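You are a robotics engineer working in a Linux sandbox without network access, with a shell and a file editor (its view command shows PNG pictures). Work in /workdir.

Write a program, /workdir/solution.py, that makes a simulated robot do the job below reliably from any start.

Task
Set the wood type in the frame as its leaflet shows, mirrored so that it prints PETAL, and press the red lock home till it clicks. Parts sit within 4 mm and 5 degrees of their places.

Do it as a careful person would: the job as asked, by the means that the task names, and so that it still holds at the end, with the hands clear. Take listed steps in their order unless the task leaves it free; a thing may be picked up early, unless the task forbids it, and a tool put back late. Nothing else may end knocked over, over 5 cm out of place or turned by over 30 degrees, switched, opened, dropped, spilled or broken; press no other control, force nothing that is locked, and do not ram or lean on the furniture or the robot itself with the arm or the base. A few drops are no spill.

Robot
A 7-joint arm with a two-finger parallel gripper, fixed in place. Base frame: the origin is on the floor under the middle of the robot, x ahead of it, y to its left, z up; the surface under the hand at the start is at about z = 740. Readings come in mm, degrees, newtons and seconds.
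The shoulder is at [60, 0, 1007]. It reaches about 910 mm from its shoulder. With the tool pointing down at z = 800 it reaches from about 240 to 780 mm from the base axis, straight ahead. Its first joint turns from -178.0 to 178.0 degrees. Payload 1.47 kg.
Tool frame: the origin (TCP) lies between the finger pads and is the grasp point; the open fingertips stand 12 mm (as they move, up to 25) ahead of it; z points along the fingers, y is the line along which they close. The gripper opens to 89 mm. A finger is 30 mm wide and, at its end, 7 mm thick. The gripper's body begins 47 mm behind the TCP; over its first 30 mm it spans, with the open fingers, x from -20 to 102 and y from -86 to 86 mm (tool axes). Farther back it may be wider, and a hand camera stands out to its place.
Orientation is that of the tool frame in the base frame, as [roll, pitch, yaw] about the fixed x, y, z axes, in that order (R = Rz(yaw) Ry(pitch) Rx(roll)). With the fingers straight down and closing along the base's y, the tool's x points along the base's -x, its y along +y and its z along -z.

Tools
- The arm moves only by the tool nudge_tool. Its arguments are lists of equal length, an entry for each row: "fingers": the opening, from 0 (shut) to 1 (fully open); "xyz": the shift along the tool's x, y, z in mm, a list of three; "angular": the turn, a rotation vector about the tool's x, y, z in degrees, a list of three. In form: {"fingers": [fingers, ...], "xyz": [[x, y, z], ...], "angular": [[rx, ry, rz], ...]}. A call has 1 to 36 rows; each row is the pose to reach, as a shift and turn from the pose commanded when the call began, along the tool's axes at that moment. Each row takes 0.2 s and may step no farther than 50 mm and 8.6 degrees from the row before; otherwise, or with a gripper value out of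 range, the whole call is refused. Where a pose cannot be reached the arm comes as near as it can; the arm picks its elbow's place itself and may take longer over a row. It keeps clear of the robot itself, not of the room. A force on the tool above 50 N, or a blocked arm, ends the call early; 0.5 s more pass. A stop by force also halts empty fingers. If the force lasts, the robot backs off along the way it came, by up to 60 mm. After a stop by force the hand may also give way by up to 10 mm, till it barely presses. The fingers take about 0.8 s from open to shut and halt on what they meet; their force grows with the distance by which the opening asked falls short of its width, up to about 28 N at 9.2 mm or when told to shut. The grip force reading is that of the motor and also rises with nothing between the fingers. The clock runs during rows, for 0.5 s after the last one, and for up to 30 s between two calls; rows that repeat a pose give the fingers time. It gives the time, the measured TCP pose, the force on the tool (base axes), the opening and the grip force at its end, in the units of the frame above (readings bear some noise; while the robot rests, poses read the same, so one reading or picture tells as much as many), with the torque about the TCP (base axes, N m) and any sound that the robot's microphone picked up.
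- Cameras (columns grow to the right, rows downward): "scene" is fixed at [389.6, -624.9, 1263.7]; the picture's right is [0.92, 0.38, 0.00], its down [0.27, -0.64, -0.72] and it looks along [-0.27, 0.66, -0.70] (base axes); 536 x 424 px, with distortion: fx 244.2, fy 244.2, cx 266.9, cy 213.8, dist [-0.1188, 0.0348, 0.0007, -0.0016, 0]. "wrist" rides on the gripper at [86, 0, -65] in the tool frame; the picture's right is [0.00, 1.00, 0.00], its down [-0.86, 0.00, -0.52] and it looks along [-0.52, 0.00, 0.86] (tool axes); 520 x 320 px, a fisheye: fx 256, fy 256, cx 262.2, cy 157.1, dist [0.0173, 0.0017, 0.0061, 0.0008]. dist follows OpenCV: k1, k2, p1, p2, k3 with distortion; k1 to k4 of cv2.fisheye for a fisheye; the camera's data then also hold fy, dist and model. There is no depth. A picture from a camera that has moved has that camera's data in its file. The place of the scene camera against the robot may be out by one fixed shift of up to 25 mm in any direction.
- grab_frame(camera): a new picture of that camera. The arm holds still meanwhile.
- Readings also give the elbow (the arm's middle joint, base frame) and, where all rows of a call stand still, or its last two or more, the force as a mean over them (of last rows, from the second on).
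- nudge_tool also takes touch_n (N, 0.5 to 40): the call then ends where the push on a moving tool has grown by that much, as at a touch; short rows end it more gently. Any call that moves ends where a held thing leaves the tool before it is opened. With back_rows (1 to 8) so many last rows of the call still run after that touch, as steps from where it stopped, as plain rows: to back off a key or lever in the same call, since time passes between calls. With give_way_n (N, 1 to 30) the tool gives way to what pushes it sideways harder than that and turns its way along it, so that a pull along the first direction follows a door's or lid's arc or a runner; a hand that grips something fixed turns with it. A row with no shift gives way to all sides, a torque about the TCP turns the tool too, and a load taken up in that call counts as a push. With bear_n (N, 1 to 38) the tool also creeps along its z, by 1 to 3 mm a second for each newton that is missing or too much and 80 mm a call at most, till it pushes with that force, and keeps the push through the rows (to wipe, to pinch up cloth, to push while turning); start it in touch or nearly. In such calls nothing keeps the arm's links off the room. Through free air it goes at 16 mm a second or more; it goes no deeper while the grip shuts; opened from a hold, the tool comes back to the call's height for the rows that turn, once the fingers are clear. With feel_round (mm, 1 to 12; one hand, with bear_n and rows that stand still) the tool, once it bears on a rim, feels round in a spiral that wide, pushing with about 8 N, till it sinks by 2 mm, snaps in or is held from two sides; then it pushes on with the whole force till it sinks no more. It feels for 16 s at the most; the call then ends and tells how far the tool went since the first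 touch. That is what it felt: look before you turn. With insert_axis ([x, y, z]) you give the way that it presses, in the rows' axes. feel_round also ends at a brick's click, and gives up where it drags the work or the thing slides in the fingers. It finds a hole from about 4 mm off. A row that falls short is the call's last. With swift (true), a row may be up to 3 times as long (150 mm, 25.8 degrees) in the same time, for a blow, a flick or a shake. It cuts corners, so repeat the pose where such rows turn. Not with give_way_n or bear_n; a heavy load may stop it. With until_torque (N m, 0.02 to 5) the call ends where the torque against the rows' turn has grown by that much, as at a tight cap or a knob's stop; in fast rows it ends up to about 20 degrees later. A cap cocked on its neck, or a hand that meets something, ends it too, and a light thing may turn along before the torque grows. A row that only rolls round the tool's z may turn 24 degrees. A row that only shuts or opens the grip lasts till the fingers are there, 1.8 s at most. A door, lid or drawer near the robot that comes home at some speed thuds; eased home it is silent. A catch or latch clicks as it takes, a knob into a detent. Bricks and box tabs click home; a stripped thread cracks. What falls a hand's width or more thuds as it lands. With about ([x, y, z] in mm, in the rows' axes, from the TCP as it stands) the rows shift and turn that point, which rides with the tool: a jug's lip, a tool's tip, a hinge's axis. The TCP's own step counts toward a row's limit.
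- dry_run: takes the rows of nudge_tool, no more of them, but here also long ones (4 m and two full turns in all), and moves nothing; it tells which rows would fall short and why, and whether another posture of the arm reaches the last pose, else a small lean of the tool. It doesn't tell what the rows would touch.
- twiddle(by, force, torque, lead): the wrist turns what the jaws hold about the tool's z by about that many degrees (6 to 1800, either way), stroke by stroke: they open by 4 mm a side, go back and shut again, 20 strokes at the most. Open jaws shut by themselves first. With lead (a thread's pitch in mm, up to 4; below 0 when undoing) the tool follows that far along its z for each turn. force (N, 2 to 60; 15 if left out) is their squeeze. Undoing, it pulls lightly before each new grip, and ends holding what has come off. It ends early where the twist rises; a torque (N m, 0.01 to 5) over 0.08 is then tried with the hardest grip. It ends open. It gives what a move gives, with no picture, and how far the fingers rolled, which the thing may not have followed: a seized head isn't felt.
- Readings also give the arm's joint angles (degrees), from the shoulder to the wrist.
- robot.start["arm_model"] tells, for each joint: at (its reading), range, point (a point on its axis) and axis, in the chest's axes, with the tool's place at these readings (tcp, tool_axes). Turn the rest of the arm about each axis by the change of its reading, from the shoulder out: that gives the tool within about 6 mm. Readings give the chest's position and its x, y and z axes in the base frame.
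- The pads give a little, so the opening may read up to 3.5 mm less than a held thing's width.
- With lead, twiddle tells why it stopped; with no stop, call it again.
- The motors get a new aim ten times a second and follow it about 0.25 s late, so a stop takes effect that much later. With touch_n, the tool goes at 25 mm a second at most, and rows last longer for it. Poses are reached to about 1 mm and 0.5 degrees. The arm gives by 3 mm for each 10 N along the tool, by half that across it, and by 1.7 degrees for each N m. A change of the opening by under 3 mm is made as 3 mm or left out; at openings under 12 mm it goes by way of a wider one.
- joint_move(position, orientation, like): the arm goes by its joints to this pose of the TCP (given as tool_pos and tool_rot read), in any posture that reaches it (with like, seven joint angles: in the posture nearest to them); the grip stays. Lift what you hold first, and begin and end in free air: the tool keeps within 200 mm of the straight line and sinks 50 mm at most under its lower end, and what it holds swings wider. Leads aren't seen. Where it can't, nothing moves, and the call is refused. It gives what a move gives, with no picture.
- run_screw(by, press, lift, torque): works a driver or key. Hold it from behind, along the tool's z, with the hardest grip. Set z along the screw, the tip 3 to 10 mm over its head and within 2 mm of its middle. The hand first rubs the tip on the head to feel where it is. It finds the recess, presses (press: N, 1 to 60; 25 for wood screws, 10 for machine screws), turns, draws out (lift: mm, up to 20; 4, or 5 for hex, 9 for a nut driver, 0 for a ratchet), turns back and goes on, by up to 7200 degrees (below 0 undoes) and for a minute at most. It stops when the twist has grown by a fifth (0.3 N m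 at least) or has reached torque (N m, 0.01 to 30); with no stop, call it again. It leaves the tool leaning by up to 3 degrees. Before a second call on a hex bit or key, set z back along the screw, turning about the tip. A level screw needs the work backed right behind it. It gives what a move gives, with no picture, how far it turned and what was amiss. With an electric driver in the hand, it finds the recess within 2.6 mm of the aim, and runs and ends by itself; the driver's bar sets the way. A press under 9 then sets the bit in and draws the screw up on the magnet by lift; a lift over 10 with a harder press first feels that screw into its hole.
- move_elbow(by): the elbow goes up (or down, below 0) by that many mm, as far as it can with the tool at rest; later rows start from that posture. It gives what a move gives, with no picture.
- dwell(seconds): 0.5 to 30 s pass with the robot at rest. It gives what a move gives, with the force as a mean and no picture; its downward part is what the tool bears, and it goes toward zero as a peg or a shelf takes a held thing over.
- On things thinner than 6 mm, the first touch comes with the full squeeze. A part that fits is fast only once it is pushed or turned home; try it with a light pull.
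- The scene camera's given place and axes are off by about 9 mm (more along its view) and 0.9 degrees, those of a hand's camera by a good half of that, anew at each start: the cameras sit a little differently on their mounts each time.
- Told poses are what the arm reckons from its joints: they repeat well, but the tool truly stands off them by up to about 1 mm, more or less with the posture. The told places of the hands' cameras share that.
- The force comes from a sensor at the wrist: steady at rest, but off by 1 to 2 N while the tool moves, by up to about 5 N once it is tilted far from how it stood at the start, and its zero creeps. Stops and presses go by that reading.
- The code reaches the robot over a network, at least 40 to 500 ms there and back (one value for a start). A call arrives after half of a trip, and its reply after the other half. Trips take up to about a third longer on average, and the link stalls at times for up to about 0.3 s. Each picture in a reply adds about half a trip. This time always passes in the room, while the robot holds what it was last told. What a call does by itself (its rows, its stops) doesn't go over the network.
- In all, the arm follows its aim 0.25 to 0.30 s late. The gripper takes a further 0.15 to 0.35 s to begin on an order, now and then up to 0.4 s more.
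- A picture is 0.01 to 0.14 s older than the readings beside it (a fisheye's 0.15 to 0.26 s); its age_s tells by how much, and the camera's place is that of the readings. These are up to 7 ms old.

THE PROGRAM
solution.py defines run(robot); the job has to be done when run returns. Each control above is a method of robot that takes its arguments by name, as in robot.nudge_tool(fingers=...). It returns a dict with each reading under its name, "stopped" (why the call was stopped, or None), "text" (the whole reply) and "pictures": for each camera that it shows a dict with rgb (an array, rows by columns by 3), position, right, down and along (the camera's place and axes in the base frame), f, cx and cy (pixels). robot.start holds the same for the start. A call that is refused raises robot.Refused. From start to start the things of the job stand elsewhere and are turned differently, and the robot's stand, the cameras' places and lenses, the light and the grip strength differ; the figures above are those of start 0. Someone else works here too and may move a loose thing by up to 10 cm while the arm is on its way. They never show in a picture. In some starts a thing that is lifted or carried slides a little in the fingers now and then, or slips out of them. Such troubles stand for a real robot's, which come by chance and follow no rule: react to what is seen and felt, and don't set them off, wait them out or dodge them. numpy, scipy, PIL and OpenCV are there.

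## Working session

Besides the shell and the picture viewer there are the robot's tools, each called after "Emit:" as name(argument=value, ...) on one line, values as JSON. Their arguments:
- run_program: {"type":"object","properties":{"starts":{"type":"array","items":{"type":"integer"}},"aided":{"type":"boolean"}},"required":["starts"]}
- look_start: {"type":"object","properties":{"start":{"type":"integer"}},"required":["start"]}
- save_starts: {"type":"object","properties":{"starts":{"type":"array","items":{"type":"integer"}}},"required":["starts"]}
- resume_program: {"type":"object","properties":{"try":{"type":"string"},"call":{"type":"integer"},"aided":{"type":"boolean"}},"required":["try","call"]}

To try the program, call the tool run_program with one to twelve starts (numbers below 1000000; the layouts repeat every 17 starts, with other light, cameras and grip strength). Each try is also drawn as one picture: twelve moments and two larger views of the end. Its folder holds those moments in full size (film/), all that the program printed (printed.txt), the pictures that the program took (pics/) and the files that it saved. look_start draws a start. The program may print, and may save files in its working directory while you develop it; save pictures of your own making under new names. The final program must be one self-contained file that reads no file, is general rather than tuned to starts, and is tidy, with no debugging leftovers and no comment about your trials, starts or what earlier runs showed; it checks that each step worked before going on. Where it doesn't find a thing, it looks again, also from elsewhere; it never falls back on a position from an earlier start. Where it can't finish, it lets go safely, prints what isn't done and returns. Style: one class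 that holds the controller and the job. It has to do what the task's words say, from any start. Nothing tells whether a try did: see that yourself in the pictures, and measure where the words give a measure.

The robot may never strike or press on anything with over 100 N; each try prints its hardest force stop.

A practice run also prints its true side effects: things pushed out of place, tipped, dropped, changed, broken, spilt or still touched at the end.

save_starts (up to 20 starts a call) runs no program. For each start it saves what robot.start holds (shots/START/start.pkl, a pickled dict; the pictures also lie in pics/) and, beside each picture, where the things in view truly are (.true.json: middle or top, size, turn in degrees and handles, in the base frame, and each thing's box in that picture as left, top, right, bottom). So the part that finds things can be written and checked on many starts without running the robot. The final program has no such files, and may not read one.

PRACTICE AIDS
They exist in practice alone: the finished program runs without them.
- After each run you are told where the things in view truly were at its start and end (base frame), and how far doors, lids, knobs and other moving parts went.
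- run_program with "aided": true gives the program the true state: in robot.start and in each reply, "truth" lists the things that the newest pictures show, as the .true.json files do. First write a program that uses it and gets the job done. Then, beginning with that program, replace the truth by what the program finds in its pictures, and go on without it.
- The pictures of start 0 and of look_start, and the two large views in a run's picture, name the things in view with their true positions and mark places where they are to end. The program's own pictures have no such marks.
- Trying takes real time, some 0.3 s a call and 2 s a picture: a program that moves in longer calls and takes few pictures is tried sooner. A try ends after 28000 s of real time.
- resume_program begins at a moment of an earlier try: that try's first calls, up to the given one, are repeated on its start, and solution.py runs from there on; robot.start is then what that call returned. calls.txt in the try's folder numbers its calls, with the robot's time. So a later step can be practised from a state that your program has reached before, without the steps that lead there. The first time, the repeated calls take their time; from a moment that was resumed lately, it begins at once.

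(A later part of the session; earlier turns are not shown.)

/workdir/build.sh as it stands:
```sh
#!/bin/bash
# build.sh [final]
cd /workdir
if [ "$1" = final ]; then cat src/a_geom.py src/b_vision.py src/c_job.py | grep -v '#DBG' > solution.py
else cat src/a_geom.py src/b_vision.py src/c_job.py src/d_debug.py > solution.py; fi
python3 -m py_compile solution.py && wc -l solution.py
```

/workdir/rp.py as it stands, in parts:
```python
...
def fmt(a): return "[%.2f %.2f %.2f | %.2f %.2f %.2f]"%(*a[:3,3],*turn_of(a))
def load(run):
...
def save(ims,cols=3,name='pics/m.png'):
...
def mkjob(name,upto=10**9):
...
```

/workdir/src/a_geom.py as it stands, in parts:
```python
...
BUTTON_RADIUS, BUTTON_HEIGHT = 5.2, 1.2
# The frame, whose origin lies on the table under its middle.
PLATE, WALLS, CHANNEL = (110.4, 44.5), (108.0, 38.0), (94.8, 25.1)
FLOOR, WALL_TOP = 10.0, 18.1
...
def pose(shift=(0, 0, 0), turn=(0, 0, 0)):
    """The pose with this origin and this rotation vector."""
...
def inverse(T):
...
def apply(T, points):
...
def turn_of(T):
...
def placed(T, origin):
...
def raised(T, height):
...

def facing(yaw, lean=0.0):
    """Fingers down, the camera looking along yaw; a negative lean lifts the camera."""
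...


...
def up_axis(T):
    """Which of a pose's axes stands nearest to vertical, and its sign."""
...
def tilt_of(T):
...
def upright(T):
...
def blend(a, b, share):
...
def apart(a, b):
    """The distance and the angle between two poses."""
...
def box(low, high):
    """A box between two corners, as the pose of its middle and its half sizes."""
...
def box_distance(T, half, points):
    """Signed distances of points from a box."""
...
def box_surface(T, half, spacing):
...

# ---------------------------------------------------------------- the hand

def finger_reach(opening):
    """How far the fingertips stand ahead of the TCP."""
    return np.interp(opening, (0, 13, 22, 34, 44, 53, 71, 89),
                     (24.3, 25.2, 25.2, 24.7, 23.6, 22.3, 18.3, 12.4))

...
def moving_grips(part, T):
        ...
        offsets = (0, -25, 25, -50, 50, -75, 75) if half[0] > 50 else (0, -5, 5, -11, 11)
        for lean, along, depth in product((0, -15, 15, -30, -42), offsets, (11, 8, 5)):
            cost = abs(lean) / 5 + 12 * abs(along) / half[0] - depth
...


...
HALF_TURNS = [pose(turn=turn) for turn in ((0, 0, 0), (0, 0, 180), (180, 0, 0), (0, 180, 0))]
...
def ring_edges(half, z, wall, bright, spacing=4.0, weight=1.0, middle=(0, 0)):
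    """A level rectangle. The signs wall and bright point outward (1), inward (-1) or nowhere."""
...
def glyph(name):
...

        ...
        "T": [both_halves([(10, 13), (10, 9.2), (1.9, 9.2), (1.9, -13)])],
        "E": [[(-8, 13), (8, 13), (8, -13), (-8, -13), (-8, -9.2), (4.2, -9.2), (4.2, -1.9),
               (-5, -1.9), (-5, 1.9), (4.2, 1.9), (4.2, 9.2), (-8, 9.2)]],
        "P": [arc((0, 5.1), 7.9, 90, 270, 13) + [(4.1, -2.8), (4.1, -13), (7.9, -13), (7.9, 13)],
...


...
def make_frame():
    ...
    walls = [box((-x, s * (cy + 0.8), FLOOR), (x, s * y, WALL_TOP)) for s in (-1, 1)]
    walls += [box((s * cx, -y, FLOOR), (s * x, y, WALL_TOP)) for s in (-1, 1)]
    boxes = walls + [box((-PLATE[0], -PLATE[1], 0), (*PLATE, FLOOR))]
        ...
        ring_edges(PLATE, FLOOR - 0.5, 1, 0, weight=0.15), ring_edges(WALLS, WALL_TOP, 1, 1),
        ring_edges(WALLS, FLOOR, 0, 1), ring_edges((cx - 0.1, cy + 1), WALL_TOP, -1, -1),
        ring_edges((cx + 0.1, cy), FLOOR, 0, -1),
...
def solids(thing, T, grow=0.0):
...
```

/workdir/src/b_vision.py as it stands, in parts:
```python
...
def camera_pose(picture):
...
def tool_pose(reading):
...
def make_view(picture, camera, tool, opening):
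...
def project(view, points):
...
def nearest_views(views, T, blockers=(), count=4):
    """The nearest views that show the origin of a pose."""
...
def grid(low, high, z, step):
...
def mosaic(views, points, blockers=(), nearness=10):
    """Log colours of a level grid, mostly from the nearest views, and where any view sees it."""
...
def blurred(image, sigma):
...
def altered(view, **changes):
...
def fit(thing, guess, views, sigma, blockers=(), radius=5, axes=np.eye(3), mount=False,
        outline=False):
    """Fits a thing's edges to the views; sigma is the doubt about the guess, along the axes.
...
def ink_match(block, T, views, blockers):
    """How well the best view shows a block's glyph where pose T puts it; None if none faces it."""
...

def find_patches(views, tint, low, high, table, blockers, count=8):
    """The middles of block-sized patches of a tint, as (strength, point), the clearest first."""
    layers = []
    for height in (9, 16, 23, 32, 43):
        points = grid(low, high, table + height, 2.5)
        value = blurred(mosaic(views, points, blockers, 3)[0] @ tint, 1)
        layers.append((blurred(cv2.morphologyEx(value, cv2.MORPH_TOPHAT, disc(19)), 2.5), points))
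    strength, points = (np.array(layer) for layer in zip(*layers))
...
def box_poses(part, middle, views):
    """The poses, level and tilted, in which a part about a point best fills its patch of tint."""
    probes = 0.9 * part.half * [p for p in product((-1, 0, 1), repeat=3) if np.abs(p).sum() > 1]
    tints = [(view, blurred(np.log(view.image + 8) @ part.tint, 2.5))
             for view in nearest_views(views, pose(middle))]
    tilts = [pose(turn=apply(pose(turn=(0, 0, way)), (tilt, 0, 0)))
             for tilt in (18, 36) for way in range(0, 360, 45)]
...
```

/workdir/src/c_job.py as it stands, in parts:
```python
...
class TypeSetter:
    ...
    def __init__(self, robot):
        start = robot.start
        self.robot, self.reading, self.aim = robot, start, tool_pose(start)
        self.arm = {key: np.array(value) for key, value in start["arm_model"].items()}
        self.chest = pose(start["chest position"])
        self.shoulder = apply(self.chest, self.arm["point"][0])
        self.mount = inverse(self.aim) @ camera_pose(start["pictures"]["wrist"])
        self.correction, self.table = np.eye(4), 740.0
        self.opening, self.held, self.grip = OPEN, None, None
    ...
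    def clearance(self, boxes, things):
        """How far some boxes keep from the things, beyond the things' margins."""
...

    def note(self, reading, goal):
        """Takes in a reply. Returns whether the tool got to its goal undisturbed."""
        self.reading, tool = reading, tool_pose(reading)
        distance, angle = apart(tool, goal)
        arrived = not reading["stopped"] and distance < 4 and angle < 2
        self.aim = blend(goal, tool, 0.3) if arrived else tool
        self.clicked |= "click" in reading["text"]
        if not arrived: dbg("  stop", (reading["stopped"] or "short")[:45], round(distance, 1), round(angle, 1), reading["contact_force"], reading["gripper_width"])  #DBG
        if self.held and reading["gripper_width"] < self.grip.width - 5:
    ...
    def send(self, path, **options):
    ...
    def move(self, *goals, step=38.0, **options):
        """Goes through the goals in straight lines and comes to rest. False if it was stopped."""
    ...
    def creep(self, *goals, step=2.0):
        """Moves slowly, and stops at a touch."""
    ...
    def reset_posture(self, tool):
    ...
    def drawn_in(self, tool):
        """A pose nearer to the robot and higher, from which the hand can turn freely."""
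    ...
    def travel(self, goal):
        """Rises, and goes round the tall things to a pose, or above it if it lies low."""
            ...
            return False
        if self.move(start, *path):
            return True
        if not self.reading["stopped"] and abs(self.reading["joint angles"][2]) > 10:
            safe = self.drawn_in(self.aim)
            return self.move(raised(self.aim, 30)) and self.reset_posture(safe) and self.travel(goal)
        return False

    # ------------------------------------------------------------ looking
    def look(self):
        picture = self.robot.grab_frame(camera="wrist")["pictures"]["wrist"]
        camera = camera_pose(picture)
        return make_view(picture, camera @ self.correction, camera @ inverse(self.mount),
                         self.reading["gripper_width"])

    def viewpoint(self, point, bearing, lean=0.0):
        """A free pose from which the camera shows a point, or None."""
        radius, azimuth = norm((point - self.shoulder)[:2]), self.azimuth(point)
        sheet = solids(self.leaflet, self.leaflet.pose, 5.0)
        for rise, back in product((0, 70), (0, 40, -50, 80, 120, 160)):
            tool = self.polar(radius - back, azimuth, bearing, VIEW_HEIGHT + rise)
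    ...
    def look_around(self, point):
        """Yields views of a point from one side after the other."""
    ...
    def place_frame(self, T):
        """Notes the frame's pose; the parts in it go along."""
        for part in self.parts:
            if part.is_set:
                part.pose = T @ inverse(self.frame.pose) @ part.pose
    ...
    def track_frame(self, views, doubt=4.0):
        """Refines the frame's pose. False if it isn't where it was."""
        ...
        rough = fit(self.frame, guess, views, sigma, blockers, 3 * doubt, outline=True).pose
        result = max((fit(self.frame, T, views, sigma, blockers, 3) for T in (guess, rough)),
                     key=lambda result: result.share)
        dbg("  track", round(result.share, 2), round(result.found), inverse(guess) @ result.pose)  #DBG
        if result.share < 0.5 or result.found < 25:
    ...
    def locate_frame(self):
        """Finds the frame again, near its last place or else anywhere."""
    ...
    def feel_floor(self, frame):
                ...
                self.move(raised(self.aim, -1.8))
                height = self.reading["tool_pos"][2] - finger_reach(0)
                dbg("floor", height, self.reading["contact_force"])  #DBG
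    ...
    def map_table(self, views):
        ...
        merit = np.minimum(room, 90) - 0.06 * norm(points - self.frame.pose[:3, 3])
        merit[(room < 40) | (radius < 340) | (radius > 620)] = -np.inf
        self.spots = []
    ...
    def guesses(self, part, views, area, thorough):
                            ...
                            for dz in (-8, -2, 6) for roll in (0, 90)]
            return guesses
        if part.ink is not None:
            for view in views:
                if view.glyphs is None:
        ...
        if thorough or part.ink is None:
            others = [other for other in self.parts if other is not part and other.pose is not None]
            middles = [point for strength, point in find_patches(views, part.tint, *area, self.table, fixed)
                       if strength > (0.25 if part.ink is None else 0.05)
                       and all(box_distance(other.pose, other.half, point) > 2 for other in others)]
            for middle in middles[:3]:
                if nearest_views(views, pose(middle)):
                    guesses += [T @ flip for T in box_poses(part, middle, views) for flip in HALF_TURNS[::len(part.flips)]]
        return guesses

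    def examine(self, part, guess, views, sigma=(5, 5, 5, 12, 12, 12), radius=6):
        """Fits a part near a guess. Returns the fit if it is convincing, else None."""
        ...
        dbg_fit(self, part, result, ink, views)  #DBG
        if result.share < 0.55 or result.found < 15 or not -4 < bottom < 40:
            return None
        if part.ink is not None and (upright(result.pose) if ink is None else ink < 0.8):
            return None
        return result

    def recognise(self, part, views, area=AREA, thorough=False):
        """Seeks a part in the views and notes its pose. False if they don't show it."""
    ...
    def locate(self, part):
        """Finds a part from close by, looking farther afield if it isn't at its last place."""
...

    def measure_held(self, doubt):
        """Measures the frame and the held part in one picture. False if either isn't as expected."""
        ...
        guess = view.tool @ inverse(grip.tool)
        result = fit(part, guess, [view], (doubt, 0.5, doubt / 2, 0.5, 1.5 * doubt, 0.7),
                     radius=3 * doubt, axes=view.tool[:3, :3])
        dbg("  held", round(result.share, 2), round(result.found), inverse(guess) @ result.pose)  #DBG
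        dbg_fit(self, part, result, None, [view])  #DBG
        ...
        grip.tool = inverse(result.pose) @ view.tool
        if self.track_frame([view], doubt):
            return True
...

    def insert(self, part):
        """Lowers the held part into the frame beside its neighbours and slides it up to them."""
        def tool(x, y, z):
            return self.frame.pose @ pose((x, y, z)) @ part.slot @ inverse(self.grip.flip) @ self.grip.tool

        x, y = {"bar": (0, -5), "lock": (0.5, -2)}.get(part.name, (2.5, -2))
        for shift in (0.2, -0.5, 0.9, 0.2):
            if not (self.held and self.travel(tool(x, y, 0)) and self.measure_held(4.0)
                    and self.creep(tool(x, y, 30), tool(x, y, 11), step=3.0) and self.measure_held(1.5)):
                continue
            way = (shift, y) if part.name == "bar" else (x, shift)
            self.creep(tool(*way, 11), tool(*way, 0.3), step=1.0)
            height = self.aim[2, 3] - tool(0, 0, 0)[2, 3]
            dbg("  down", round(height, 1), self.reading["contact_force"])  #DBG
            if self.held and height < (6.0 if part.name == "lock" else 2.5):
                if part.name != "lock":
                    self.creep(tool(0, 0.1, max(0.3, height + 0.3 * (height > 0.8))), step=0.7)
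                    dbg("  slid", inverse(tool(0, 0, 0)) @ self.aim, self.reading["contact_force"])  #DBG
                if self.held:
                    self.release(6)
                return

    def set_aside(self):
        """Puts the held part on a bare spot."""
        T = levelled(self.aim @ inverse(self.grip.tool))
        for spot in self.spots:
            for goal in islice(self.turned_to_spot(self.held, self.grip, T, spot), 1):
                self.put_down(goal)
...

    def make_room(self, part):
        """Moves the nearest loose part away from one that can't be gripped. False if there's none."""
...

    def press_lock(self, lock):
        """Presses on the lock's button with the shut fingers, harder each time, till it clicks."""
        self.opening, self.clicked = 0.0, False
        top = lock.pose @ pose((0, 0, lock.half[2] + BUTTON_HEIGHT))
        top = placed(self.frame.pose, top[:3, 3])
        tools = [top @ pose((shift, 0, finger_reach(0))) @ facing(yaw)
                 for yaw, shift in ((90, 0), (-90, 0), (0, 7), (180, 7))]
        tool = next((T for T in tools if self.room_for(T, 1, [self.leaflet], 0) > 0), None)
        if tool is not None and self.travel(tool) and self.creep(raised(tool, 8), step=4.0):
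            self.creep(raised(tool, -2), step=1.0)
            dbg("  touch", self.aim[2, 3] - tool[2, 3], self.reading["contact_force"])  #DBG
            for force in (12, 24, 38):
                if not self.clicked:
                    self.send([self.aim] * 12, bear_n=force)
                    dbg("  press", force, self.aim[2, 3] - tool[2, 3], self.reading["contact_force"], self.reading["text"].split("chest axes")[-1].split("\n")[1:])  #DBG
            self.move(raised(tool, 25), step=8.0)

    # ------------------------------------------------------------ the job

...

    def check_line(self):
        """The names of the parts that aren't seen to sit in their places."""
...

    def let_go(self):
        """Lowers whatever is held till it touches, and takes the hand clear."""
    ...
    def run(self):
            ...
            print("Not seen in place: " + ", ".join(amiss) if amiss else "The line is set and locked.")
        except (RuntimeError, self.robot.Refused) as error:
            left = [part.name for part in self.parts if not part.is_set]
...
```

View /workdir/pics/m.png

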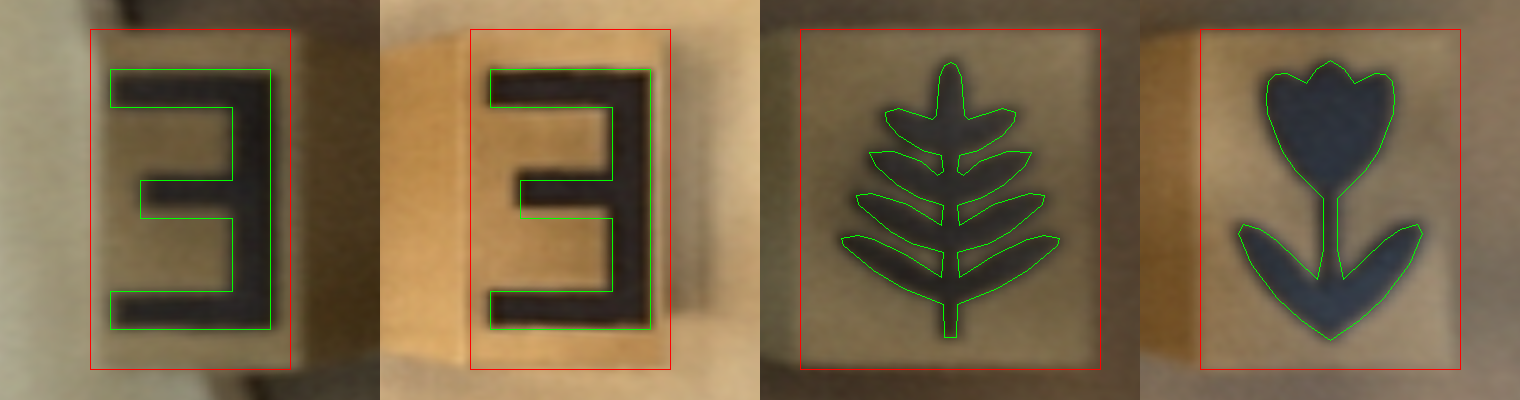

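```bash
cd /workdir
python3 - <<'E'
import re
def sub(f,a,b,n=1):
    s=open(f).read();assert s.count(a)>=1,(f,a);assert n==0 or s.count(a)==n,(f,a,s.count(a));open(f,'w').write(s.replace(a,b))
A,B,C='src/a_geom.py','src/b_vision.py','src/c_job.py'
sub(A,"""(4.2, -9.2), (4.2, -1.9),
               (-5, -1.9), (-5, 1.9), (4.2, 1.9), (4.2, 9.2), (-8, 9.2)]],""","""(4.2, -9.2), (4.2, -0.9),
               (-5.2, -0.9), (-5.2, 2.9), (4.2, 2.9), (4.2, 9.2), (-8, 9.2)]],""")
sub(A,"PLATE, WALLS, CHANNEL = (110.4, 44.5)","PLATE, WALLS, CHANNEL = (111.0, 44.5)")
sub(A,"box((s * cx, -y, FLOOR)","box((s * (cx + 0.8), -y, FLOOR)")
sub(A,"ring_edges((cx - 0.1, cy + 1), WALL_TOP, -1, -1)","ring_edges((cx + 1, cy + 1), WALL_TOP, -1, -1)")
sub(A,"""# ---------------------------------------------------------------- the hand

""","""# ---------------------------------------------------------------- the hand

CAMERA_PLACE = (86.3, 0.0, -64.2)


""")
sub(B,'''def find_patches(views, tint, low, high, table, blockers, count=8):
    """The middles of block-sized patches of a tint, as (strength, point), the clearest first."""
    layers = []
    for height in (9, 16, 23, 32, 43):
        points = grid(low, high, table + height, 2.5)
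        value = blurred(mosaic(views, points, blockers, 3)[0] @ tint, 1)
''','''def painted_out(view, boxes):
    """The view with these boxes painted over in grey."""
    image = view.image.copy()
    for T, half in boxes:
        corners = project(view, box_surface(T, half, 40.0))
        cv2.fillConvexPoly(image, cv2.convexHull(np.int32(corners)), (100, 100, 100))
    return altered(view, image=image)


def find_patches(views, tint, low, high, table, blockers, count=5):
    """The middles of block-sized patches of a tint, as (strength, point), the clearest first."""
    layers = []
    for height in (9, 16, 23, 32, 43):
        points = grid(low, high, table + height, 2.5)
        value = blurred(mosaic(views, points, blockers, 3)[0] @ tint, 1)
        value = np.maximum(value, np.median(value))
''')
sub(C,'''            others = [other for other in self.parts if other is not part and other.pose is not None]
            middles = [point for strength, point in find_patches(views, part.tint, *area, self.table, fixed)
                       if strength > (0.25 if part.ink is None else 0.05)
                       and all(box_distance(other.pose, other.half, point) > 2 for other in others)]
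            for middle in middles[:3]:
                if nearest_views(views, pose(middle)):
                    guesses += [T @ flip for T in box_poses(part, middle, views) for flip in HALF_TURNS[::len(part.flips)]]
''','''            others = [(other.pose, other.half + 2) for other in self.parts
                      if other is not part and other.pose is not None]
            views = [painted_out(view, others) for view in views]
            for strength, middle in find_patches(views, part.tint, *area, self.table, fixed):
                if (strength > (0.25 if part.ink is None else 0.04)
                        and nearest_views(views, pose(middle))):
                    guesses += [T @ flip for T in box_poses(part, middle, views)
                                for flip in HALF_TURNS[::len(part.flips)]]
''')
sub(C,'''        if result.share < 0.55 or result.found < 15 or not -4 < bottom < 40:
            return None
        if part.ink is not None and (upright(result.pose) if ink is None else ink < 0.8):
            return None
        return result
''','''        if part.ink is None:
            convincing = result.share > 0.5 and result.found > 15
        elif ink is None:
            convincing = result.share > 0.6 and result.found > 25 * len(views) and not upright(result.pose)
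        else:
            convincing = result.share > 0.45 and result.found > 30 and ink > 0.8
        return result if convincing and -4 < bottom < 40 else None
''')
# bookkeeping of poses
sub(C,'''        self.robot, self.reading, self.aim = robot, start, tool_pose(start)
''','''        self.robot, self.reading = robot, start
''')
sub(C,'''        self.mount = inverse(self.aim) @ camera_pose(start["pictures"]["wrist"])
''','''        self.aim, self.bias = tool_pose(start), np.zeros(6)
        self.mount = placed(inverse(self.aim) @ camera_pose(start["pictures"]["wrist"]), CAMERA_PLACE)
''')
sub(C,'''    def note(self, reading, goal):
        """Takes in a reply. Returns whether the tool got to its goal undisturbed."""
        self.reading, tool = reading, tool_pose(reading)
        distance, angle = apart(tool, goal)
        arrived = not reading["stopped"] and distance < 4 and angle < 2
        self.aim = blend(goal, tool, 0.3) if arrived else tool
        self.clicked |= "click" in reading["text"]
''','''    def tool(self):
        """The tool's pose by the last reading, less the bias of the readings."""
        return shifted(tool_pose(self.reading), self.bias)

    def note(self, reading, goal):
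        """Takes in a reply. Returns whether the tool got to its goal undisturbed."""
        self.reading = reading
        tool = self.tool()
        distance, angle = apart(tool, goal)
        arrived = not reading["stopped"] and distance < 4 and angle < 2
        share = min(0.6, 0.2 + apart(self.aim, goal)[0] / 600)
        self.aim = blend(goal, tool, share) if arrived else tool
        self.clicked |= any(word in str(reading.get("heard")) for word in ("click", "snap"))
''')
sub(A,'''def facing(yaw''','''def shifted(T, change):
    """A pose moved by the first three numbers and turned about its origin by the last three."""
    return placed(pose(turn=change[3:]) @ T, T[:3, 3] + change[:3])


def facing(yaw''')
sub(C,'''        camera = camera_pose(picture)
        return make_view(picture, camera @ self.correction, camera @ inverse(self.mount),
                         self.reading["gripper_width"])
''','''        camera = camera_pose(picture)
        tool, read = camera @ inverse(self.mount), self.tool()
        change = 0.2 * np.r_[tool[:3, 3] - read[:3, 3], turn_of(tool @ inverse(read))]
        self.bias, self.aim = self.bias + change, shifted(self.aim, change)
        return make_view(picture, camera @ self.correction, tool, self.reading["gripper_width"])
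''')
sub(C,'''                height = self.reading["tool_pos"][2] - finger_reach(0)''','''                height = self.tool()[2, 3] - finger_reach(0)''')
sub(C,'''        if self.move(start, *path):
            return True
        if not self.reading["stopped"] and abs(self.reading["joint angles"][2]) > 10:
            safe = self.drawn_in(self.aim)
            return self.move(raised(self.aim, 30)) and self.reset_posture(safe) and self.travel(goal)
        return False
''','''        if not self.move(start, *path):
            return False
        if abs(self.reading["joint angles"][2]) < 20:
            return True
        dbg("  elbow", self.reading["joint angles"])  #DBG
        arrived = self.note(self.robot.move_elbow(by=200), self.aim)
        dbg("  elbow", self.reading["joint angles"])  #DBG
        return arrived
''')
sub(C,"(0, 40, -50, 80, 120, 160)","(0, 40, -50, 80, -100, 120, 160)")
sub(A,"product((0, -15, 15, -30, -42), offsets","product((0, -15, 15, -30, 27, -42), offsets")
sub(C,'''        merit[(room < 40)''','''        merit += 0.2 * np.minimum(points[..., 0] - points[bare][:, 0].min(), 200)
        merit[(room < 40)''')
sub(C,'''        result = max((fit(self.frame, T, views, sigma, blockers, 3) for T in (guess, rough)),
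                     key=lambda result: result.share)
''','''        near = fit(self.frame, guess, views, (0.5, 0.5, 0.4, 0.1, 0.1, 0.4), blockers, 3)
        far = fit(self.frame, rough, views, sigma, blockers, 3)
        result = far if far.share > near.share + 0.05 else near
''')
sub(C,'''        result = fit(part, guess, [view], (doubt, 0.5, doubt / 2, 0.5, 1.5 * doubt, 0.7),
                     radius=3 * doubt, axes=view.tool[:3, :3])
''','''        result = None
        for doubt in (0.8, 2.0, 4.0):
            wider = fit(part, guess, [view], (doubt, 0.5, doubt / 2, 0.5, 1.5 * doubt, 0.7),
                        radius=max(3, 3 * doubt), axes=view.tool[:3, :3])
            if result is None or wider.share > result.share + 0.06:
                result = wider
''')
sub(C,"def measure_held(self, doubt):","def measure_held(self):")
sub(C,"self.track_frame([view], doubt)","self.track_frame([view])")
s=open(C).read()
a=s.index("    def insert(self, part):");b=s.index("    def set_aside(self):")
s=s[:a]+'''    def insert(self, part):
        """Lowers the held part into the frame beside its neighbours and slides it up to them."""
        def tool(x, y, z):
            slot = self.frame.pose @ pose((x, y, z)) @ part.slot
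            return slot @ inverse(self.grip.flip) @ self.grip.tool

        is_bar, is_lock = part.name == "bar", part.name == "lock"
        x, y = (0, -5) if is_bar else (0.5, -2) if is_lock else (4.5, -2)
        for shift in (0, 0.6, -0.6):
            if not (self.held and self.travel(tool(x, y, 0)) and self.measure_held()):
                continue
            if not (self.creep(tool(x, y, 30), tool(x, y, 11), step=3.0) and self.measure_held()):
                break
            way = (shift, y) if is_bar else (x, shift + 0.2)
            self.creep(tool(*way, 11), tool(*way, 0.3), step=1.0)
            height = self.aim[2, 3] - tool(0, 0, 0)[2, 3]
            dbg("  down", round(height, 1), inverse(self.frame.pose)[:3, :3] @ (self.tool() - tool(0, 0, 0))[:3, 3], self.reading["contact_force"])  #DBG
            if self.held and height < (5.0 if is_lock else 2.5):
                if not is_lock:
                    height = 0.3 if height < 0.8 else height + 0.3
                    self.creep(tool(0, 0, height) if is_bar else tool(-0.3, way[1], height), step=0.8)
                    dbg("  slid", inverse(self.frame.pose)[:3, :3] @ (self.tool() - tool(0, 0, 0))[:3, 3], self.reading["contact_force"])  #DBG
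                if self.held:
                    self.release(6)
                break

'''+s[b:]
a=s.index("    def make_room(self, part):");b=s.index("    def press_lock(self, lock):")
s=s[:a]+'''    def move_away(self, part):
        """Takes a part that is in the way to a bare spot. False if there is no way to do so."""
        self.locate(part)
        grip = self.plan_moving(part)
        dbg_plan(self, part, grip)  #DBG
        if grip and self.pick(part, grip):
            self.put_down(grip.goal)
        return grip is not None

    def make_room(self, part):
        """Moves a loose part away from one that can't be gripped. False if there is none."""
        others = [other for other in self.parts if other is not part and not other.is_set
                  and other.pose is not None and apart(other.pose, part.pose)[0] < 200]
        others.sort(key=lambda other: apart(other.pose, part.pose)[0])
        return any(self.move_away(other) for other in others[:3])

    def on_frame(self, part):
        return (part.pose is not None
                and self.clearance(solids(part, part.pose), [self.frame]) < 12)

    def review(self, parts, point, count):
        """Looks at the frame from some sides, and notes which of the parts sit in their slots."""
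        views = list(islice(self.look_around(point), count))
        if not self.track_frame(views):
            self.locate_frame()
        for part in parts:
            guess = part.pose if apart(part.pose, self.frame.pose @ part.slot)[0] < 6 else None
            result = guess is not None and self.examine(part, guess, views, (2, 2, 2, 1.5, 1.5, 3), 4)
            if result:
                part.pose = result.pose
            part.is_set = bool(result) and self.in_slot(part)
            if not part.is_set: dbg("REVIEW not in slot", part.name, result and round(result.share, 2))  #DBG

    def advance(self, part):
        """Does the next thing that brings a part nearer to its slot."""
        index = [other.name for other in self.parts].index(part.name)
        if self.held:
            return self.set_aside()
        views = self.locate(part)
        if self.on_frame(part):
            self.track_frame(views) or self.locate_frame()
            part.is_set = self.in_slot(part)
            if part.is_set:
                return
        for other in self.parts[:index:-1]:
            other.is_set = False
            if self.on_frame(other) and self.move_away(other):
                return
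        grip = self.plan(part)
        dbg_plan(self, part, grip)  #DBG
        if not grip:
            if not self.make_room(part):
                raise RuntimeError(f"the fingers can't get at the part {part.name}")
        elif not self.pick(part, grip):
            return
        elif grip.goal is not None:
            self.put_down(grip.goal)
        else:
            self.insert(part)
            nearby = [other for other in self.parts[max(0, index - 1):index + 1] if other is not self.held]
            self.review(nearby, (self.frame.pose @ part.slot)[:3, 3], 2)

    def set_parts(self, parts):
        """Works on the first of the parts that isn't in its slot, till all of them are."""
        for _ in range(70):
            part = next((part for part in parts if not part.is_set), None)
            if part is None:
                return
            self.advance(part)
        raise RuntimeError(f"the part {part.name} can't be set")

'''+s[b:]
a=s.index("    def press_lock(self, lock):");b=s.index("    # ------------------------------------------------------------ the job")
s=s[:a]+'''    def press_lock(self, lock):
        """Presses on the lock's button with the shut fingers, harder each time, till it clicks."""
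        self.opening = 0.0
        top = placed(self.frame.pose, apply(lock.pose, (0, 0, lock.half[2] + BUTTON_HEIGHT)))
        tools = [top @ pose((shift, 0, finger_reach(0))) @ facing(yaw)
                 for yaw, shift in ((90, 0), (-90, 0), (0, 7), (180, 7))]
        tool = next((T for T in tools if self.room_for(T, 1, [self.leaflet], 0) > 0), None)
        if tool is not None and self.travel(tool) and self.creep(raised(tool, 6), step=4.0):
            self.creep(raised(tool, -3), step=1.0)
            dbg("  touch", self.aim[2, 3] - tool[2, 3], self.reading["contact_force"])  #DBG
            for force in (14, 26, 38):
                if not self.clicked:
                    self.send([self.aim] * 14, bear_n=force)
                    dbg("  press", force, self.aim[2, 3] - tool[2, 3], self.reading["contact_force"], self.reading.get("heard"))  #DBG
            self.move(raised(self.aim, 35), step=8.0)

'''+s[b:]
a=s.index("    def check_line(self):");b=s.index("    def let_go(self):")
s=s[:a]+'''    def check_line(self, parts):
        """Sets the parts, and whichever of them a look at the whole line shows amiss."""
        for _ in range(3):
            self.set_parts(parts)
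            self.review(parts, raised(self.frame.pose, 20)[:3, 3], 4)
            if all(part.is_set for part in parts):
                return
        self.set_parts(parts)

'''+s[b:]
a=s.index("            for part in self.parts:\n                self.set_part(part)");b=s.index("        except (RuntimeError")
s=s[:a]+'''            self.check_line(self.parts[:-1])
            self.clicked = False
            for _ in range(3):
                self.set_parts(self.parts)
                if self.clicked:
                    break
                self.press_lock(lock)
                self.review(self.parts, raised(self.frame.pose, 20)[:3, 3], 4)
                if self.clicked:
                    break
            else:
                raise RuntimeError("the lock doesn't click")
            amiss = [part.name for part in self.parts if not part.is_set]
            print("Not seen in place: " + ", ".join(amiss) if amiss else "The line is set and locked.")
'''+s[b:]
open(C,'w').write(s)
E
./build.sh
cat > t16.py <<'E'
from rp import *
job=mkjob('010_start17',280);P=job.P['P'];job.P['E'].is_set=True
for ns,mid in (((282,284,286,288),(390,80)),((388,390,392,394),(370,92))):
    views=job.V(*ns);area=(np.array(mid)-220.,np.array(mid)+220.);P.pose=pose((*mid,752))
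    t=time.time()
    print(job.recognise(P,views,area,True),fmt(P.pose),up_axis(P.pose),time.time()-t)
for name in ('010_start17','010_start22'):
  s,C,run=load(name);log=open(run+'/log.txt').read().split('\n')
  for l in log:
    if '  held' in l and int(l.split()[0])<130:
        n=int(l.split()[0]);job=mkjob(name,44);v=job.V(n)[0];nm='bar' if n<(62 if '17' in name else 90) else 'fern'
        F=job.frame.pose;bl=[]
        r=fit(FRAME,F,[v],(.5,.5,.4,.1,.1,.4),bl,3);ro=fit(FRAME,F,[v],(4,4,.4,.1,.1,2),bl,12,outline=True).pose;r2=fit(FRAME,ro,[v],(4,4,.4,.1,.1,2),bl,3)
        print(n,nm,round(r.share,2),fmt(inverse(F)@r.pose),round(r2.share,2),(inverse(F)@r2.pose)[:3,3])
E
python3 t16.py
```

```text
1603 solution.py
False [390.00 80.00 752.00 | 0.00 0.00 0.00] (2, np.float64(1.0)) 4.534257411956787
False [370.00 92.00 752.00 | 0.00 0.00 0.00] (2, np.float64(1.0)) 5.396536111831665
52 bar 0.56 [0.22 0.48 0.48 | -0.00 0.11 -0.08] 0.57 [-0.06  0.51  0.56]
54 bar 0.68 [0.32 0.33 0.49 | -0.01 0.18 -0.06] 0.65 [-0.62  0.36  0.6 ]
57 bar 0.58 [-0.03 0.50 0.52 | -0.01 0.09 -0.00] 0.58 [-0.13  0.5   0.55]
59 bar 0.69 [0.38 0.30 0.44 | -0.00 0.13 -0.08] 0.67 [-0.22  0.32  0.5 ]
79 fern 0.78 [0.24 0.66 0.00 | -0.01 0.09 -0.01] 0.58 [ 0.37  2.15 -0.18]
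81 fern 0.64 [0.31 0.40 0.33 | 0.00 0.02 -0.12] 0.3 [3.74 0.41 0.28]
101 fern 0.71 [0.07 0.13 0.88 | -0.01 -0.02 0.01] 0.71 [0.07 0.14 0.83]
103 fern 0.55 [0.60 -0.13 0.66 | 0.01 -0.07 -0.07] 0.56 [ 1.   -0.13  0.75]
123 fern 0.56 [0.37 0.28 0.83 | 0.01 -0.06 -0.08] 0.54 [7.41 0.28 0.84]
125 fern 0.51 [0.19 -0.05 0.60 | 0.02 -0.05 -0.08] 0.46 [ 1.78 -0.08  0.7 ]
75 bar 0.47 [-0.44 -0.11 0.24 | 0.01 -0.09 -0.03] 0.38 [-0.25 -0.04  0.36]
77 bar 0.7 [0.92 -0.19 0.71 | 0.01 -0.07 -0.10] 0.7 [ 0.96 -0.17  0.8 ]
80 bar 0.51 [-0.03 -0.07 0.29 | 0.00 -0.11 -0.06] 0.46 [ 2.54 -0.    0.7 ]
82 bar 0.58 [-0.01 -0.14 0.60 | -0.00 -0.04 -0.09] 0.67 [ 1.09 -0.11  0.74]
85 bar 0.47 [0.38 -0.17 0.30 | -0.01 -0.08 -0.04] 0.56 [ 1.43 -0.1   0.57]
87 bar 0.54 [-0.11 -0.23 0.77 | 0.00 -0.08 -0.06] 0.66 [ 1.16 -0.2   0.9 ]
122 fern 0.7 [0.15 0.74 -0.43 | -0.01 -0.07 0.00] 0.65 [ 0.05  0.8  -0.07]
124 fern 0.55 [0.24 0.57 -0.35 | -0.03 -0.03 -0.16] 0.35 [ 3.53  0.57 -0.22]
127 fern 0.69 [0.06 0.61 -0.61 | -0.01 -0.04 -0.02] 0.64 [-0.05  0.64 -0.36]
129 fern 0.62 [0.41 0.51 -0.28 | -0.02 -0.02 -0.20] 0.37 [ 3.63  0.51 -0.08]
```

```bash
cd /workdir && cat > t16.py <<'E'
from rp import *
job=mkjob('010_start17',280);P=job.P['P'];job.P['E'].is_set=True
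for ns,mid in (((282,284,286,288),(390,80)),((388,390,392,394),(370,92))):
    views=job.V(*ns);area=(np.array(mid)-220.,np.array(mid)+220.);P.pose=pose((*mid,752))
    fixed=solids(job.leaflet,job.leaflet.pose,5)
    others=[(o.pose,o.half+2) for o in job.parts if o is not P]
    pv=[painted_out(v,others) for v in views]
    for s,p in find_patches(pv,P.tint,*area,740,fixed,8): print(round(s,3),p)
    pts=grid(*area,756,2.5);m=mosaic(pv,pts,fixed,3)[0]
    v=m@P.tint
    im=np.clip(np.exp(m)-8,0,255).astype(np.uint8);g=np.clip((v-np.median(v))*400+100,0,255).astype(np.uint8)
    save([cv2.resize(x,None,fx=2,fy=2) for x in (im,np.dstack([g]*3))],2,'pics/m%d.png'%ns[0])
cv2.imwrite('pics/m.png',np.hstack([cv2.imread('pics/m282.png'),cv2.imread('pics/m388.png')]))
E
python3 t16.py
```

```text
0.114 [ 607.5 -137.5  763. ]
0.105 [387.5 115.  763. ]
0.092 [ 590.  -112.5  772. ]
0.078 [575. -90. 783.]
0.078 [ 577.5 -140.   763. ]
0.045 [585. 280. 783.]
0.045 [572.5  37.5 783. ]
0.045 [537.5 107.5 749. ]
0.128 [257.5 112.  756. ]
0.109 [265.  87. 783.]
0.108 [230. 117. 756.]
0.083 [587.5 167.  763. ]
0.08 [547.5 164.5 783. ]
0.065 [285. 122. 783.]
0.057 [587.5 -43.  772. ]
0.057 [587.5 234.5 783. ]
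```

View /workdir/pics/m.png

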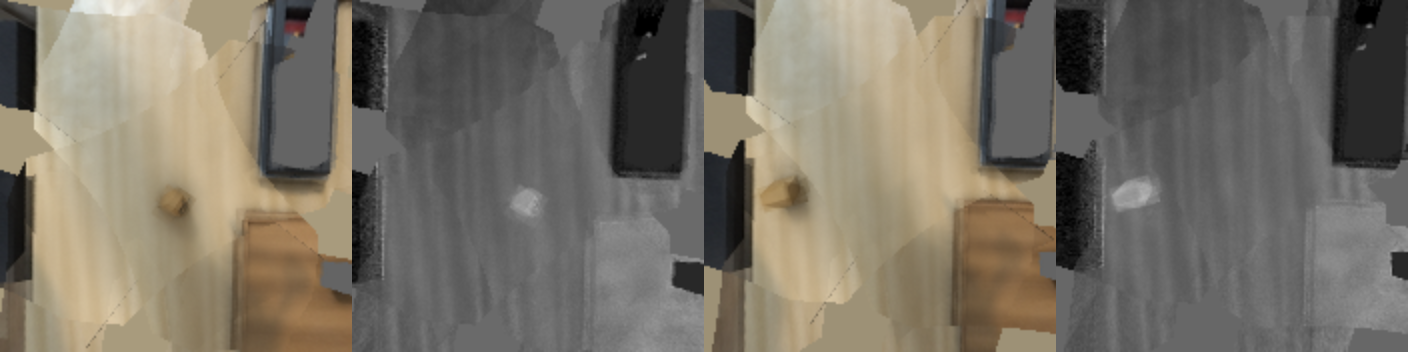

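```bash
cd /workdir && cat > t16.py <<'E'
from rp import *
job=mkjob('010_start17',280);P=job.P['P'];job.P['E'].is_set=True
for ns,mid in (((282,284,286,288),(387.5,115,763)),((388,390,392,394),(257.5,112,756)),((388,390,392,394),(265,87,783)),((388,390,392,394),(230,117,756))):
    views=job.V(*ns);middle=np.array(mid,float);print(mid)
    vs=nearest_views(views,pose(middle));t=time.time()
    for it in range(2):
        rs=[fit(P,T,vs,(10,10,10,15,15,15),[],16 if it==0 else 8,outline=True) for T in box_poses(P,middle,views)]
        print('  ',[round(r.share,2) for r in rs]);b=max(rs,key=lambda r:r.share);middle=b.pose[:3,3];print('  ',fmt(b.pose),round(tilt_of(b.pose),1),up_axis(b.pose)[0])
    for r in sorted(rs,key=lambda r:-r.share)[:2]:
      for f in HALF_TURNS:
        e=fit(P,r.pose@f,vs,(5,5,5,12,12,12),[],6);print('     ',round(e.share,2),round(e.found),fmt(e.pose),ink_match(P,e.pose,vs,[]))
    print(time.time()-t)
E
python3 t16.py
```

```text
(387.5, 115, 763)
   [np.float64(0.13), np.float64(0.22), np.float64(0.9), np.float64(0.64), np.float64(0.17), np.float64(0.21)]
   [386.37 113.11 756.86 | 50.37 92.26 93.21] 0.5 1
   [np.float64(0.12), np.float64(0.21), np.float64(0.91), np.float64(0.62), np.float64(0.09), np.float64(0.24)]
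   [386.37 113.11 756.85 | 50.34 92.29 93.20] 0.5 1
      0.73 329 [386.40 112.96 757.22 | 50.52 93.19 92.33] 0.06416469067335129
      0.81 375 [386.51 112.98 757.05 | -82.14 44.77 -44.49] 0.7863616347312927
      0.65 305 [386.45 112.99 757.18 | -50.34 -92.45 93.11] 0.34213772416114807
      0.62 307 [386.41 112.96 757.16 | 81.35 -44.36 -44.42] -0.3018408715724945
      0.49 256 [386.14 112.84 756.66 | 86.60 27.32 25.51] -0.07891219854354858
      0.44 222 [386.16 112.87 756.53 | -33.47 108.08 -109.27] 0.48623016476631165
      0.55 237 [386.05 112.87 756.58 | -87.87 -25.68 27.61] 0.32392221689224243
      0.5 224 [386.08 112.88 756.58 | 31.48 -108.67 -106.94] -0.08921017497777939
0.9743256568908691
(257.5, 112, 756)
   [np.float64(0.9), np.float64(0.9), np.float64(0.44), np.float64(0.27), np.float64(0.72), np.float64(0.64)]
   [243.66 114.56 751.76 | -1.42 -1.66 73.09] 2.0 2
   [np.float64(0.9), np.float64(0.92), np.float64(0.49), np.float64(0.3), np.float64(0.69), np.float64(0.7)]
   [243.67 114.56 751.76 | -1.51 -1.69 73.03] 2.1 2
      0.57 277 [243.87 114.43 751.83 | 0.72 -0.16 73.93] -0.12121355533599854
      0.58 271 [243.86 114.41 751.76 | 0.31 0.70 -106.02] 0.0832466334104538
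      0.94 287 [243.87 114.42 751.80 | -143.41 -107.90 -0.22] None
      0.94 287 [243.87 114.42 751.80 | -108.14 143.72 0.84] None
      0.57 277 [243.87 114.43 751.83 | 0.72 -0.16 73.93] -0.1212678924202919
      0.58 271 [243.86 114.41 751.76 | 0.30 0.71 -106.02] 0.08346539735794067
      0.94 287 [243.88 114.42 751.80 | -143.41 -107.90 -0.22] None
      0.94 287 [243.87 114.42 751.80 | -108.13 143.72 0.84] None
0.7127964496612549
(265, 87, 783)
   [np.float64(0.25), np.float64(0.34), np.float64(0.27), np.float64(0.42), np.float64(0.29), np.float64(0.25)]
   [256.34 102.17 768.98 | 41.69 78.54 129.90] 26.7 1
   [np.float64(0.19), np.float64(0.4), np.float64(0.33), np.float64(0.41), np.float64(0.17), np.float64(0.25)]
   [250.78 107.02 760.72 | 103.69 32.66 60.44] 27.4 1
      0.25 74 [250.35 107.56 758.82 | 104.75 34.45 63.14] 0.005827306304126978
      0.24 69 [249.84 107.62 759.02 | -32.16 102.94 -65.49] 0.17820845544338226
      0.39 76 [251.21 107.18 759.06 | -54.11 -53.69 31.86] None
      0.39 77 [251.03 107.33 758.72 | 66.47 -67.42 -116.75] None
      0.28 66 [251.88 103.39 767.68 | -5.80 -31.80 42.41] -0.07061976194381714
      0.26 65 [251.10 103.75 767.16 | 39.99 -7.80 -131.86] 0.17225269973278046
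      0.36 66 [252.36 103.17 767.97 | 156.90 61.97 45.36] None
      0.33 60 [252.74 103.00 768.21 | -54.60 140.39 -7.48] None
0.4613654613494873
(230, 117, 756)
   [np.float64(0.91), np.float64(0.28), np.float64(0.23), np.float64(0.34), np.float64(0.71), np.float64(0.7)]
   [243.64 114.56 751.75 | -1.33 -1.63 73.12] 2.0 2
   [np.float64(0.91), np.float64(0.9), np.float64(0.5), np.float64(0.27), np.float64(0.69), np.float64(0.7)]
   [243.65 114.56 751.75 | -1.41 -1.65 73.09] 2.0 2
      0.57 277 [243.87 114.43 751.83 | 0.71 -0.15 73.93] -0.12117373198270798
      0.58 271 [243.86 114.41 751.76 | 0.30 0.71 -106.03] 0.08411867916584015
      0.94 287 [243.87 114.42 751.80 | -143.41 -107.90 -0.22] None
      0.94 287 [243.87 114.42 751.80 | -108.14 143.72 0.84] None
      0.57 277 [243.87 114.43 751.83 | 0.72 -0.16 73.93] -0.12124380469322205
      0.58 271 [243.86 114.41 751.76 | 0.30 0.71 -106.03] 0.08418846130371094
      0.94 287 [243.87 114.42 751.80 | -143.41 -107.90 -0.22] None
      0.94 287 [243.87 114.42 751.80 | -108.14 143.72 0.84] None
0.7061641216278076
```

```bash
cd /workdir && cat > ed.py <<'E'
def sub(f,a,b,n=1):
    s=open(f).read();assert s.count(a)>=1,(f,a);assert n==0 or s.count(a)==n,(f,a,s.count(a));open(f,'w').write(s.replace(a,b))
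def between(f,a,b,new):
    s=open(f).read();i=s.index(a);j=s.index(b,i);open(f,'w').write(s[:i]+new+s[j:])
A,B,C='/workdir/src/a_geom.py','/workdir/src/b_vision.py','/workdir/src/c_job.py'
E
python3 - <<'E'
import sys;sys.path.insert(0,'/workdir')
from ed import *
between(C,"            views = [painted_out(view, others) for view in views]","        return guesses\n\n    def examine",'''            painted = [painted_out(view, others) for view in views]
            for strength, middle in find_patches(painted, part.tint, *area, self.table, fixed):
                near = nearest_views(views, pose(middle), fixed)
                if near and strength > (0.25 if part.ink is None else 0.04):
                    fits = [fit(part, T, near, (10, 10, 10, 15, 15, 15), others, 16, outline=True)
                            for T in box_poses(part, middle, near)]
                    fits.sort(key=lambda result: -result.share)
                    guesses += [result.pose @ flip for result in fits[:3]
                                for flip in HALF_TURNS[::len(part.flips)]]
''')
sub(B,'''    tints = [(view, blurred(np.log(view.image + 8) @ part.tint, 2.5))
             for view in nearest_views(views, pose(middle))]
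''','''    tints = [(view, blurred(np.log(view.image + 8) @ part.tint, 2.5)) for view in views]
''')
sub(C,"result.found > 30 and ink > 0.8","result.found > 30 and ink > (0.8 if upright(result.pose) else 0.6)")
E
cat > t16.py <<'E'
from rp import *
job=mkjob('010_start17',280);P=job.P['P'];job.P['E'].is_set=True
for ns,mid in (((282,284,286,288),(390,80)),((388,390,392,394),(370,92))):
    views=job.V(*ns);area=(np.array(mid)-220.,np.array(mid)+220.);P.pose=pose((*mid,752))
    t=time.time()
    print(job.recognise(P,views,area,True),fmt(P.pose),up_axis(P.pose),time.time()-t)
E_=job.P['E'];views=job.V(284,286,388,392);print(fmt(E_.pose));m=E_.pose[:2,3]
print(job.recognise(E_,views,(m-220,m+220),True),fmt(E_.pose),tilt_of(E_.pose))
for name in ('010_start22','009_start18','009_start20','009_start21','009_start23','009_start25','009_start26','009_start27','009_start28'):
    job=mkjob(name,42);views=job.V(*[n for n in range(3,24) if job.C[n][0]=='grab_frame']);L=job.P['lock'];L.pose=None
    t=time.time();ok=job.recognise(L,views);print(name,ok,ok and (fmt(L.pose),up_axis(L.pose),round(tilt_of(L.pose))),round(time.time()-t,1))
E
python3 t16.py; ./build.sh
```

```text
True [386.51 112.98 757.05 | -81.76 44.59 -44.59] (1, np.float64(-1.0)) 3.3233346939086914
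True [243.87 114.42 751.80 | -108.22 143.84 0.00] (2, np.float64(-1.0)) 3.99845552444458
[538.00 -49.60 761.70 | -1.30 -0.60 -87.00]
True [541.34 -58.68 762.06 | 0.00 0.00 -87.23] 8.537736462515939e-07
010_start22 True ('[504.71 -473.42 754.29 | -160.21 15.20 -22.28]', (2, np.float64(-1.0)), 24) 4.2
009_start18 True ('[537.69 -339.85 752.57 | 116.50 20.37 -116.50]', (0, np.float64(-1.0)), 0) 4.8
009_start20 False False 4.1
009_start21 True ('[447.48 -417.04 748.19 | 109.90 30.29 -109.90]', (0, np.float64(-1.0)), 0) 4.2
009_start23 True ('[758.13 -56.99 753.78 | 174.79 25.73 33.94]', (2, np.float64(-1.0)), 22) 4.1
009_start25 True ('[631.57 -463.35 745.82 | 76.26 64.50 -76.26]', (0, np.float64(-1.0)), 0) 4.3
009_start26 True ('[610.13 -417.87 747.44 | -123.76 7.37 123.76]', (0, np.float64(-1.0)), 0) 4.7
009_start27 True ('[668.87 -337.14 755.14 | -57.55 76.02 57.55]', (0, np.float64(-1.0)), 0) 5.1
009_start28 True ('[653.85 -475.10 767.92 | 68.09 70.04 -68.09]', (0, np.float64(-1.0)), 0) 4.3
1605 solution.py
```

```bash
cd /workdir && python3 - <<'E'
import json,glob
for i in range(17):
    d={}
    for f in glob.glob(f'shots/{i}/**/*.true.json',recursive=True):
        j=json.load(open(f))
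        for t in (j if isinstance(j,list) else j.get('things',j)):
            d[t['name']]=t
    g=lambda k:[ (tuple(int(x) for x in t.get('middle',t.get('top'))),) for n,t in d.items() if k in n][:1]
    print(i,'lock',g('spring lock'),'frame',g('type frame'),'leaf',g('leaflet'),'bar',g('spacing bar'))
E
```

```text
Traceback (most recent call last):
  File "<stdin>", line 9, in <module>
  File "<stdin>", line 8, in <lambda>
TypeError: 'NoneType' object is not iterable
```

Emit:
run_program(starts=[34,35])

```text
start 34: the program ran to its end; ended at 1263 s after 616 calls; force stops 0; side effects: none; picture: runs/011_start34/film.png
truly, at the start (base frame, mm): type frame middle [545.0, -35.0, 749.0], turned -88.0 degrees; fern ornament block middle [520.0, -295.0, 758.0], turned -90.0 degrees; letter l block middle [415.0, -111.0, 752.0], turned 21.0 degrees; letter a block middle [596.0, 303.0, 758.0], turned -45.0 degrees; letter t block middle [533.0, 161.0, 758.0], turned 137.0 degrees; letter e block middle [654.0, -89.0, 752.0], turned 59.0 degrees; letter p block middle [529.0, 240.0, 758.0], turned -89.0 degrees; tulip ornament block middle [614.0, 207.0, 758.0], turned -89.0 degrees; spacing bar middle [610.0, -295.0, 754.0], turned -90.0 degrees; red spring lock middle [417.0, -251.0, 749.0], turned -81.0 degrees; type block board middle [573.0, 241.0, 744.0], turned -89.0 degrees
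truly, at the end (base frame, mm): type frame middle [545.0, -35.0, 749.0], turned -88.0 degrees; fern ornament block middle [520.0, -295.0, 758.0], turned -90.0 degrees; letter l block middle [415.0, -111.0, 752.0], turned 21.0 degrees; letter a block middle [596.0, 303.0, 758.0], turned -45.0 degrees; letter t block middle [533.0, 161.0, 758.0], turned 137.0 degrees; letter e block middle [654.0, -89.0, 752.0], turned 59.0 degrees; letter p block middle [529.0, 240.0, 758.0], turned -89.0 degrees; spacing bar middle [563.0, -34.0, 758.0], turned -88.0 degrees; red spring lock middle [417.0, -251.0, 749.0], turned -81.0 degrees; type lock board middle [565.0, -295.0, 744.0], turned -90.0 degrees; green t-shirt middle [576.0, -612.0, 772.0], its own corners (two of the hem, then the upper outer ends) [[581.0, -691.0, 741.0], [572.0, -619.0, 741.0], [674.0, -562.0, 741.0], [499.0, -667.0, 741.0]], the middle of its top edge [598.0, -528.0, 745.0], 20% lying open; type setting leaflet middle [800.0, -19.0, 873.0], turned -87.0 degrees
Not done: the part fern can't be set. Still to set: fern, L, A, T, E, P, tulip, lock; the lock isn't home.

start 35: the program ran to its end; ended at 990 s after 447 calls; force stops 0; side effects: none; picture: runs/011_start35/film.png
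truly, at the start (base frame, mm): type frame middle [629.0, 18.0, 749.0], turned -78.0 degrees; fern ornament block middle [574.0, -259.0, 758.0], turned 81.0 degrees; letter l block middle [698.0, 343.0, 758.0], turned -45.0 degrees; letter a block middle [613.0, 357.0, 758.0], turned -47.0 degrees; letter t block middle [483.0, 330.0, 752.0], turned -113.0 degrees; letter e block middle [798.0, -264.0, 752.0], turned 76.0 degrees; letter p block middle [580.0, 267.0, 758.0], turned -10.0 degrees; tulip ornament block middle [659.0, 263.0, 758.0], turned -92.0 degrees; spacing bar middle [660.0, -245.0, 754.0], turned -90.0 degrees; red spring lock middle [537.0, -340.0, 755.0], turned -154.0 degrees; type block board middle [620.0, 299.0, 744.0], turned -92.0 degrees
truly, at the end (base frame, mm): type frame middle [629.0, 18.0, 749.0], turned -78.0 degrees; fern ornament block middle [605.0, 94.0, 762.0], turned -78.0 degrees; letter l block middle [611.0, 70.0, 762.0], turned -78.0 degrees; letter a block middle [615.0, 47.0, 762.0], turned -78.0 degrees; letter t block middle [620.0, 22.0, 762.0], turned -78.0 degrees; letter e block middle [626.0, 1.0, 762.0], turned -78.0 degrees; letter p block middle [630.0, -20.0, 762.0], turned -78.0 degrees; tulip ornament block middle [635.0, -43.0, 762.0], turned -78.0 degrees; spacing bar middle [647.0, 21.0, 758.0], turned -78.0 degrees; red spring lock middle [640.0, -67.0, 761.0], turned -78.0 degrees; type lock board middle [615.0, -245.0, 744.0], turned -90.0 degrees; type setting leaflet middle [856.0, 50.0, 873.0], turned -94.0 degrees; type block board middle [620.0, 299.0, 744.0], turned -92.0 degrees
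The line is set and locked.
```

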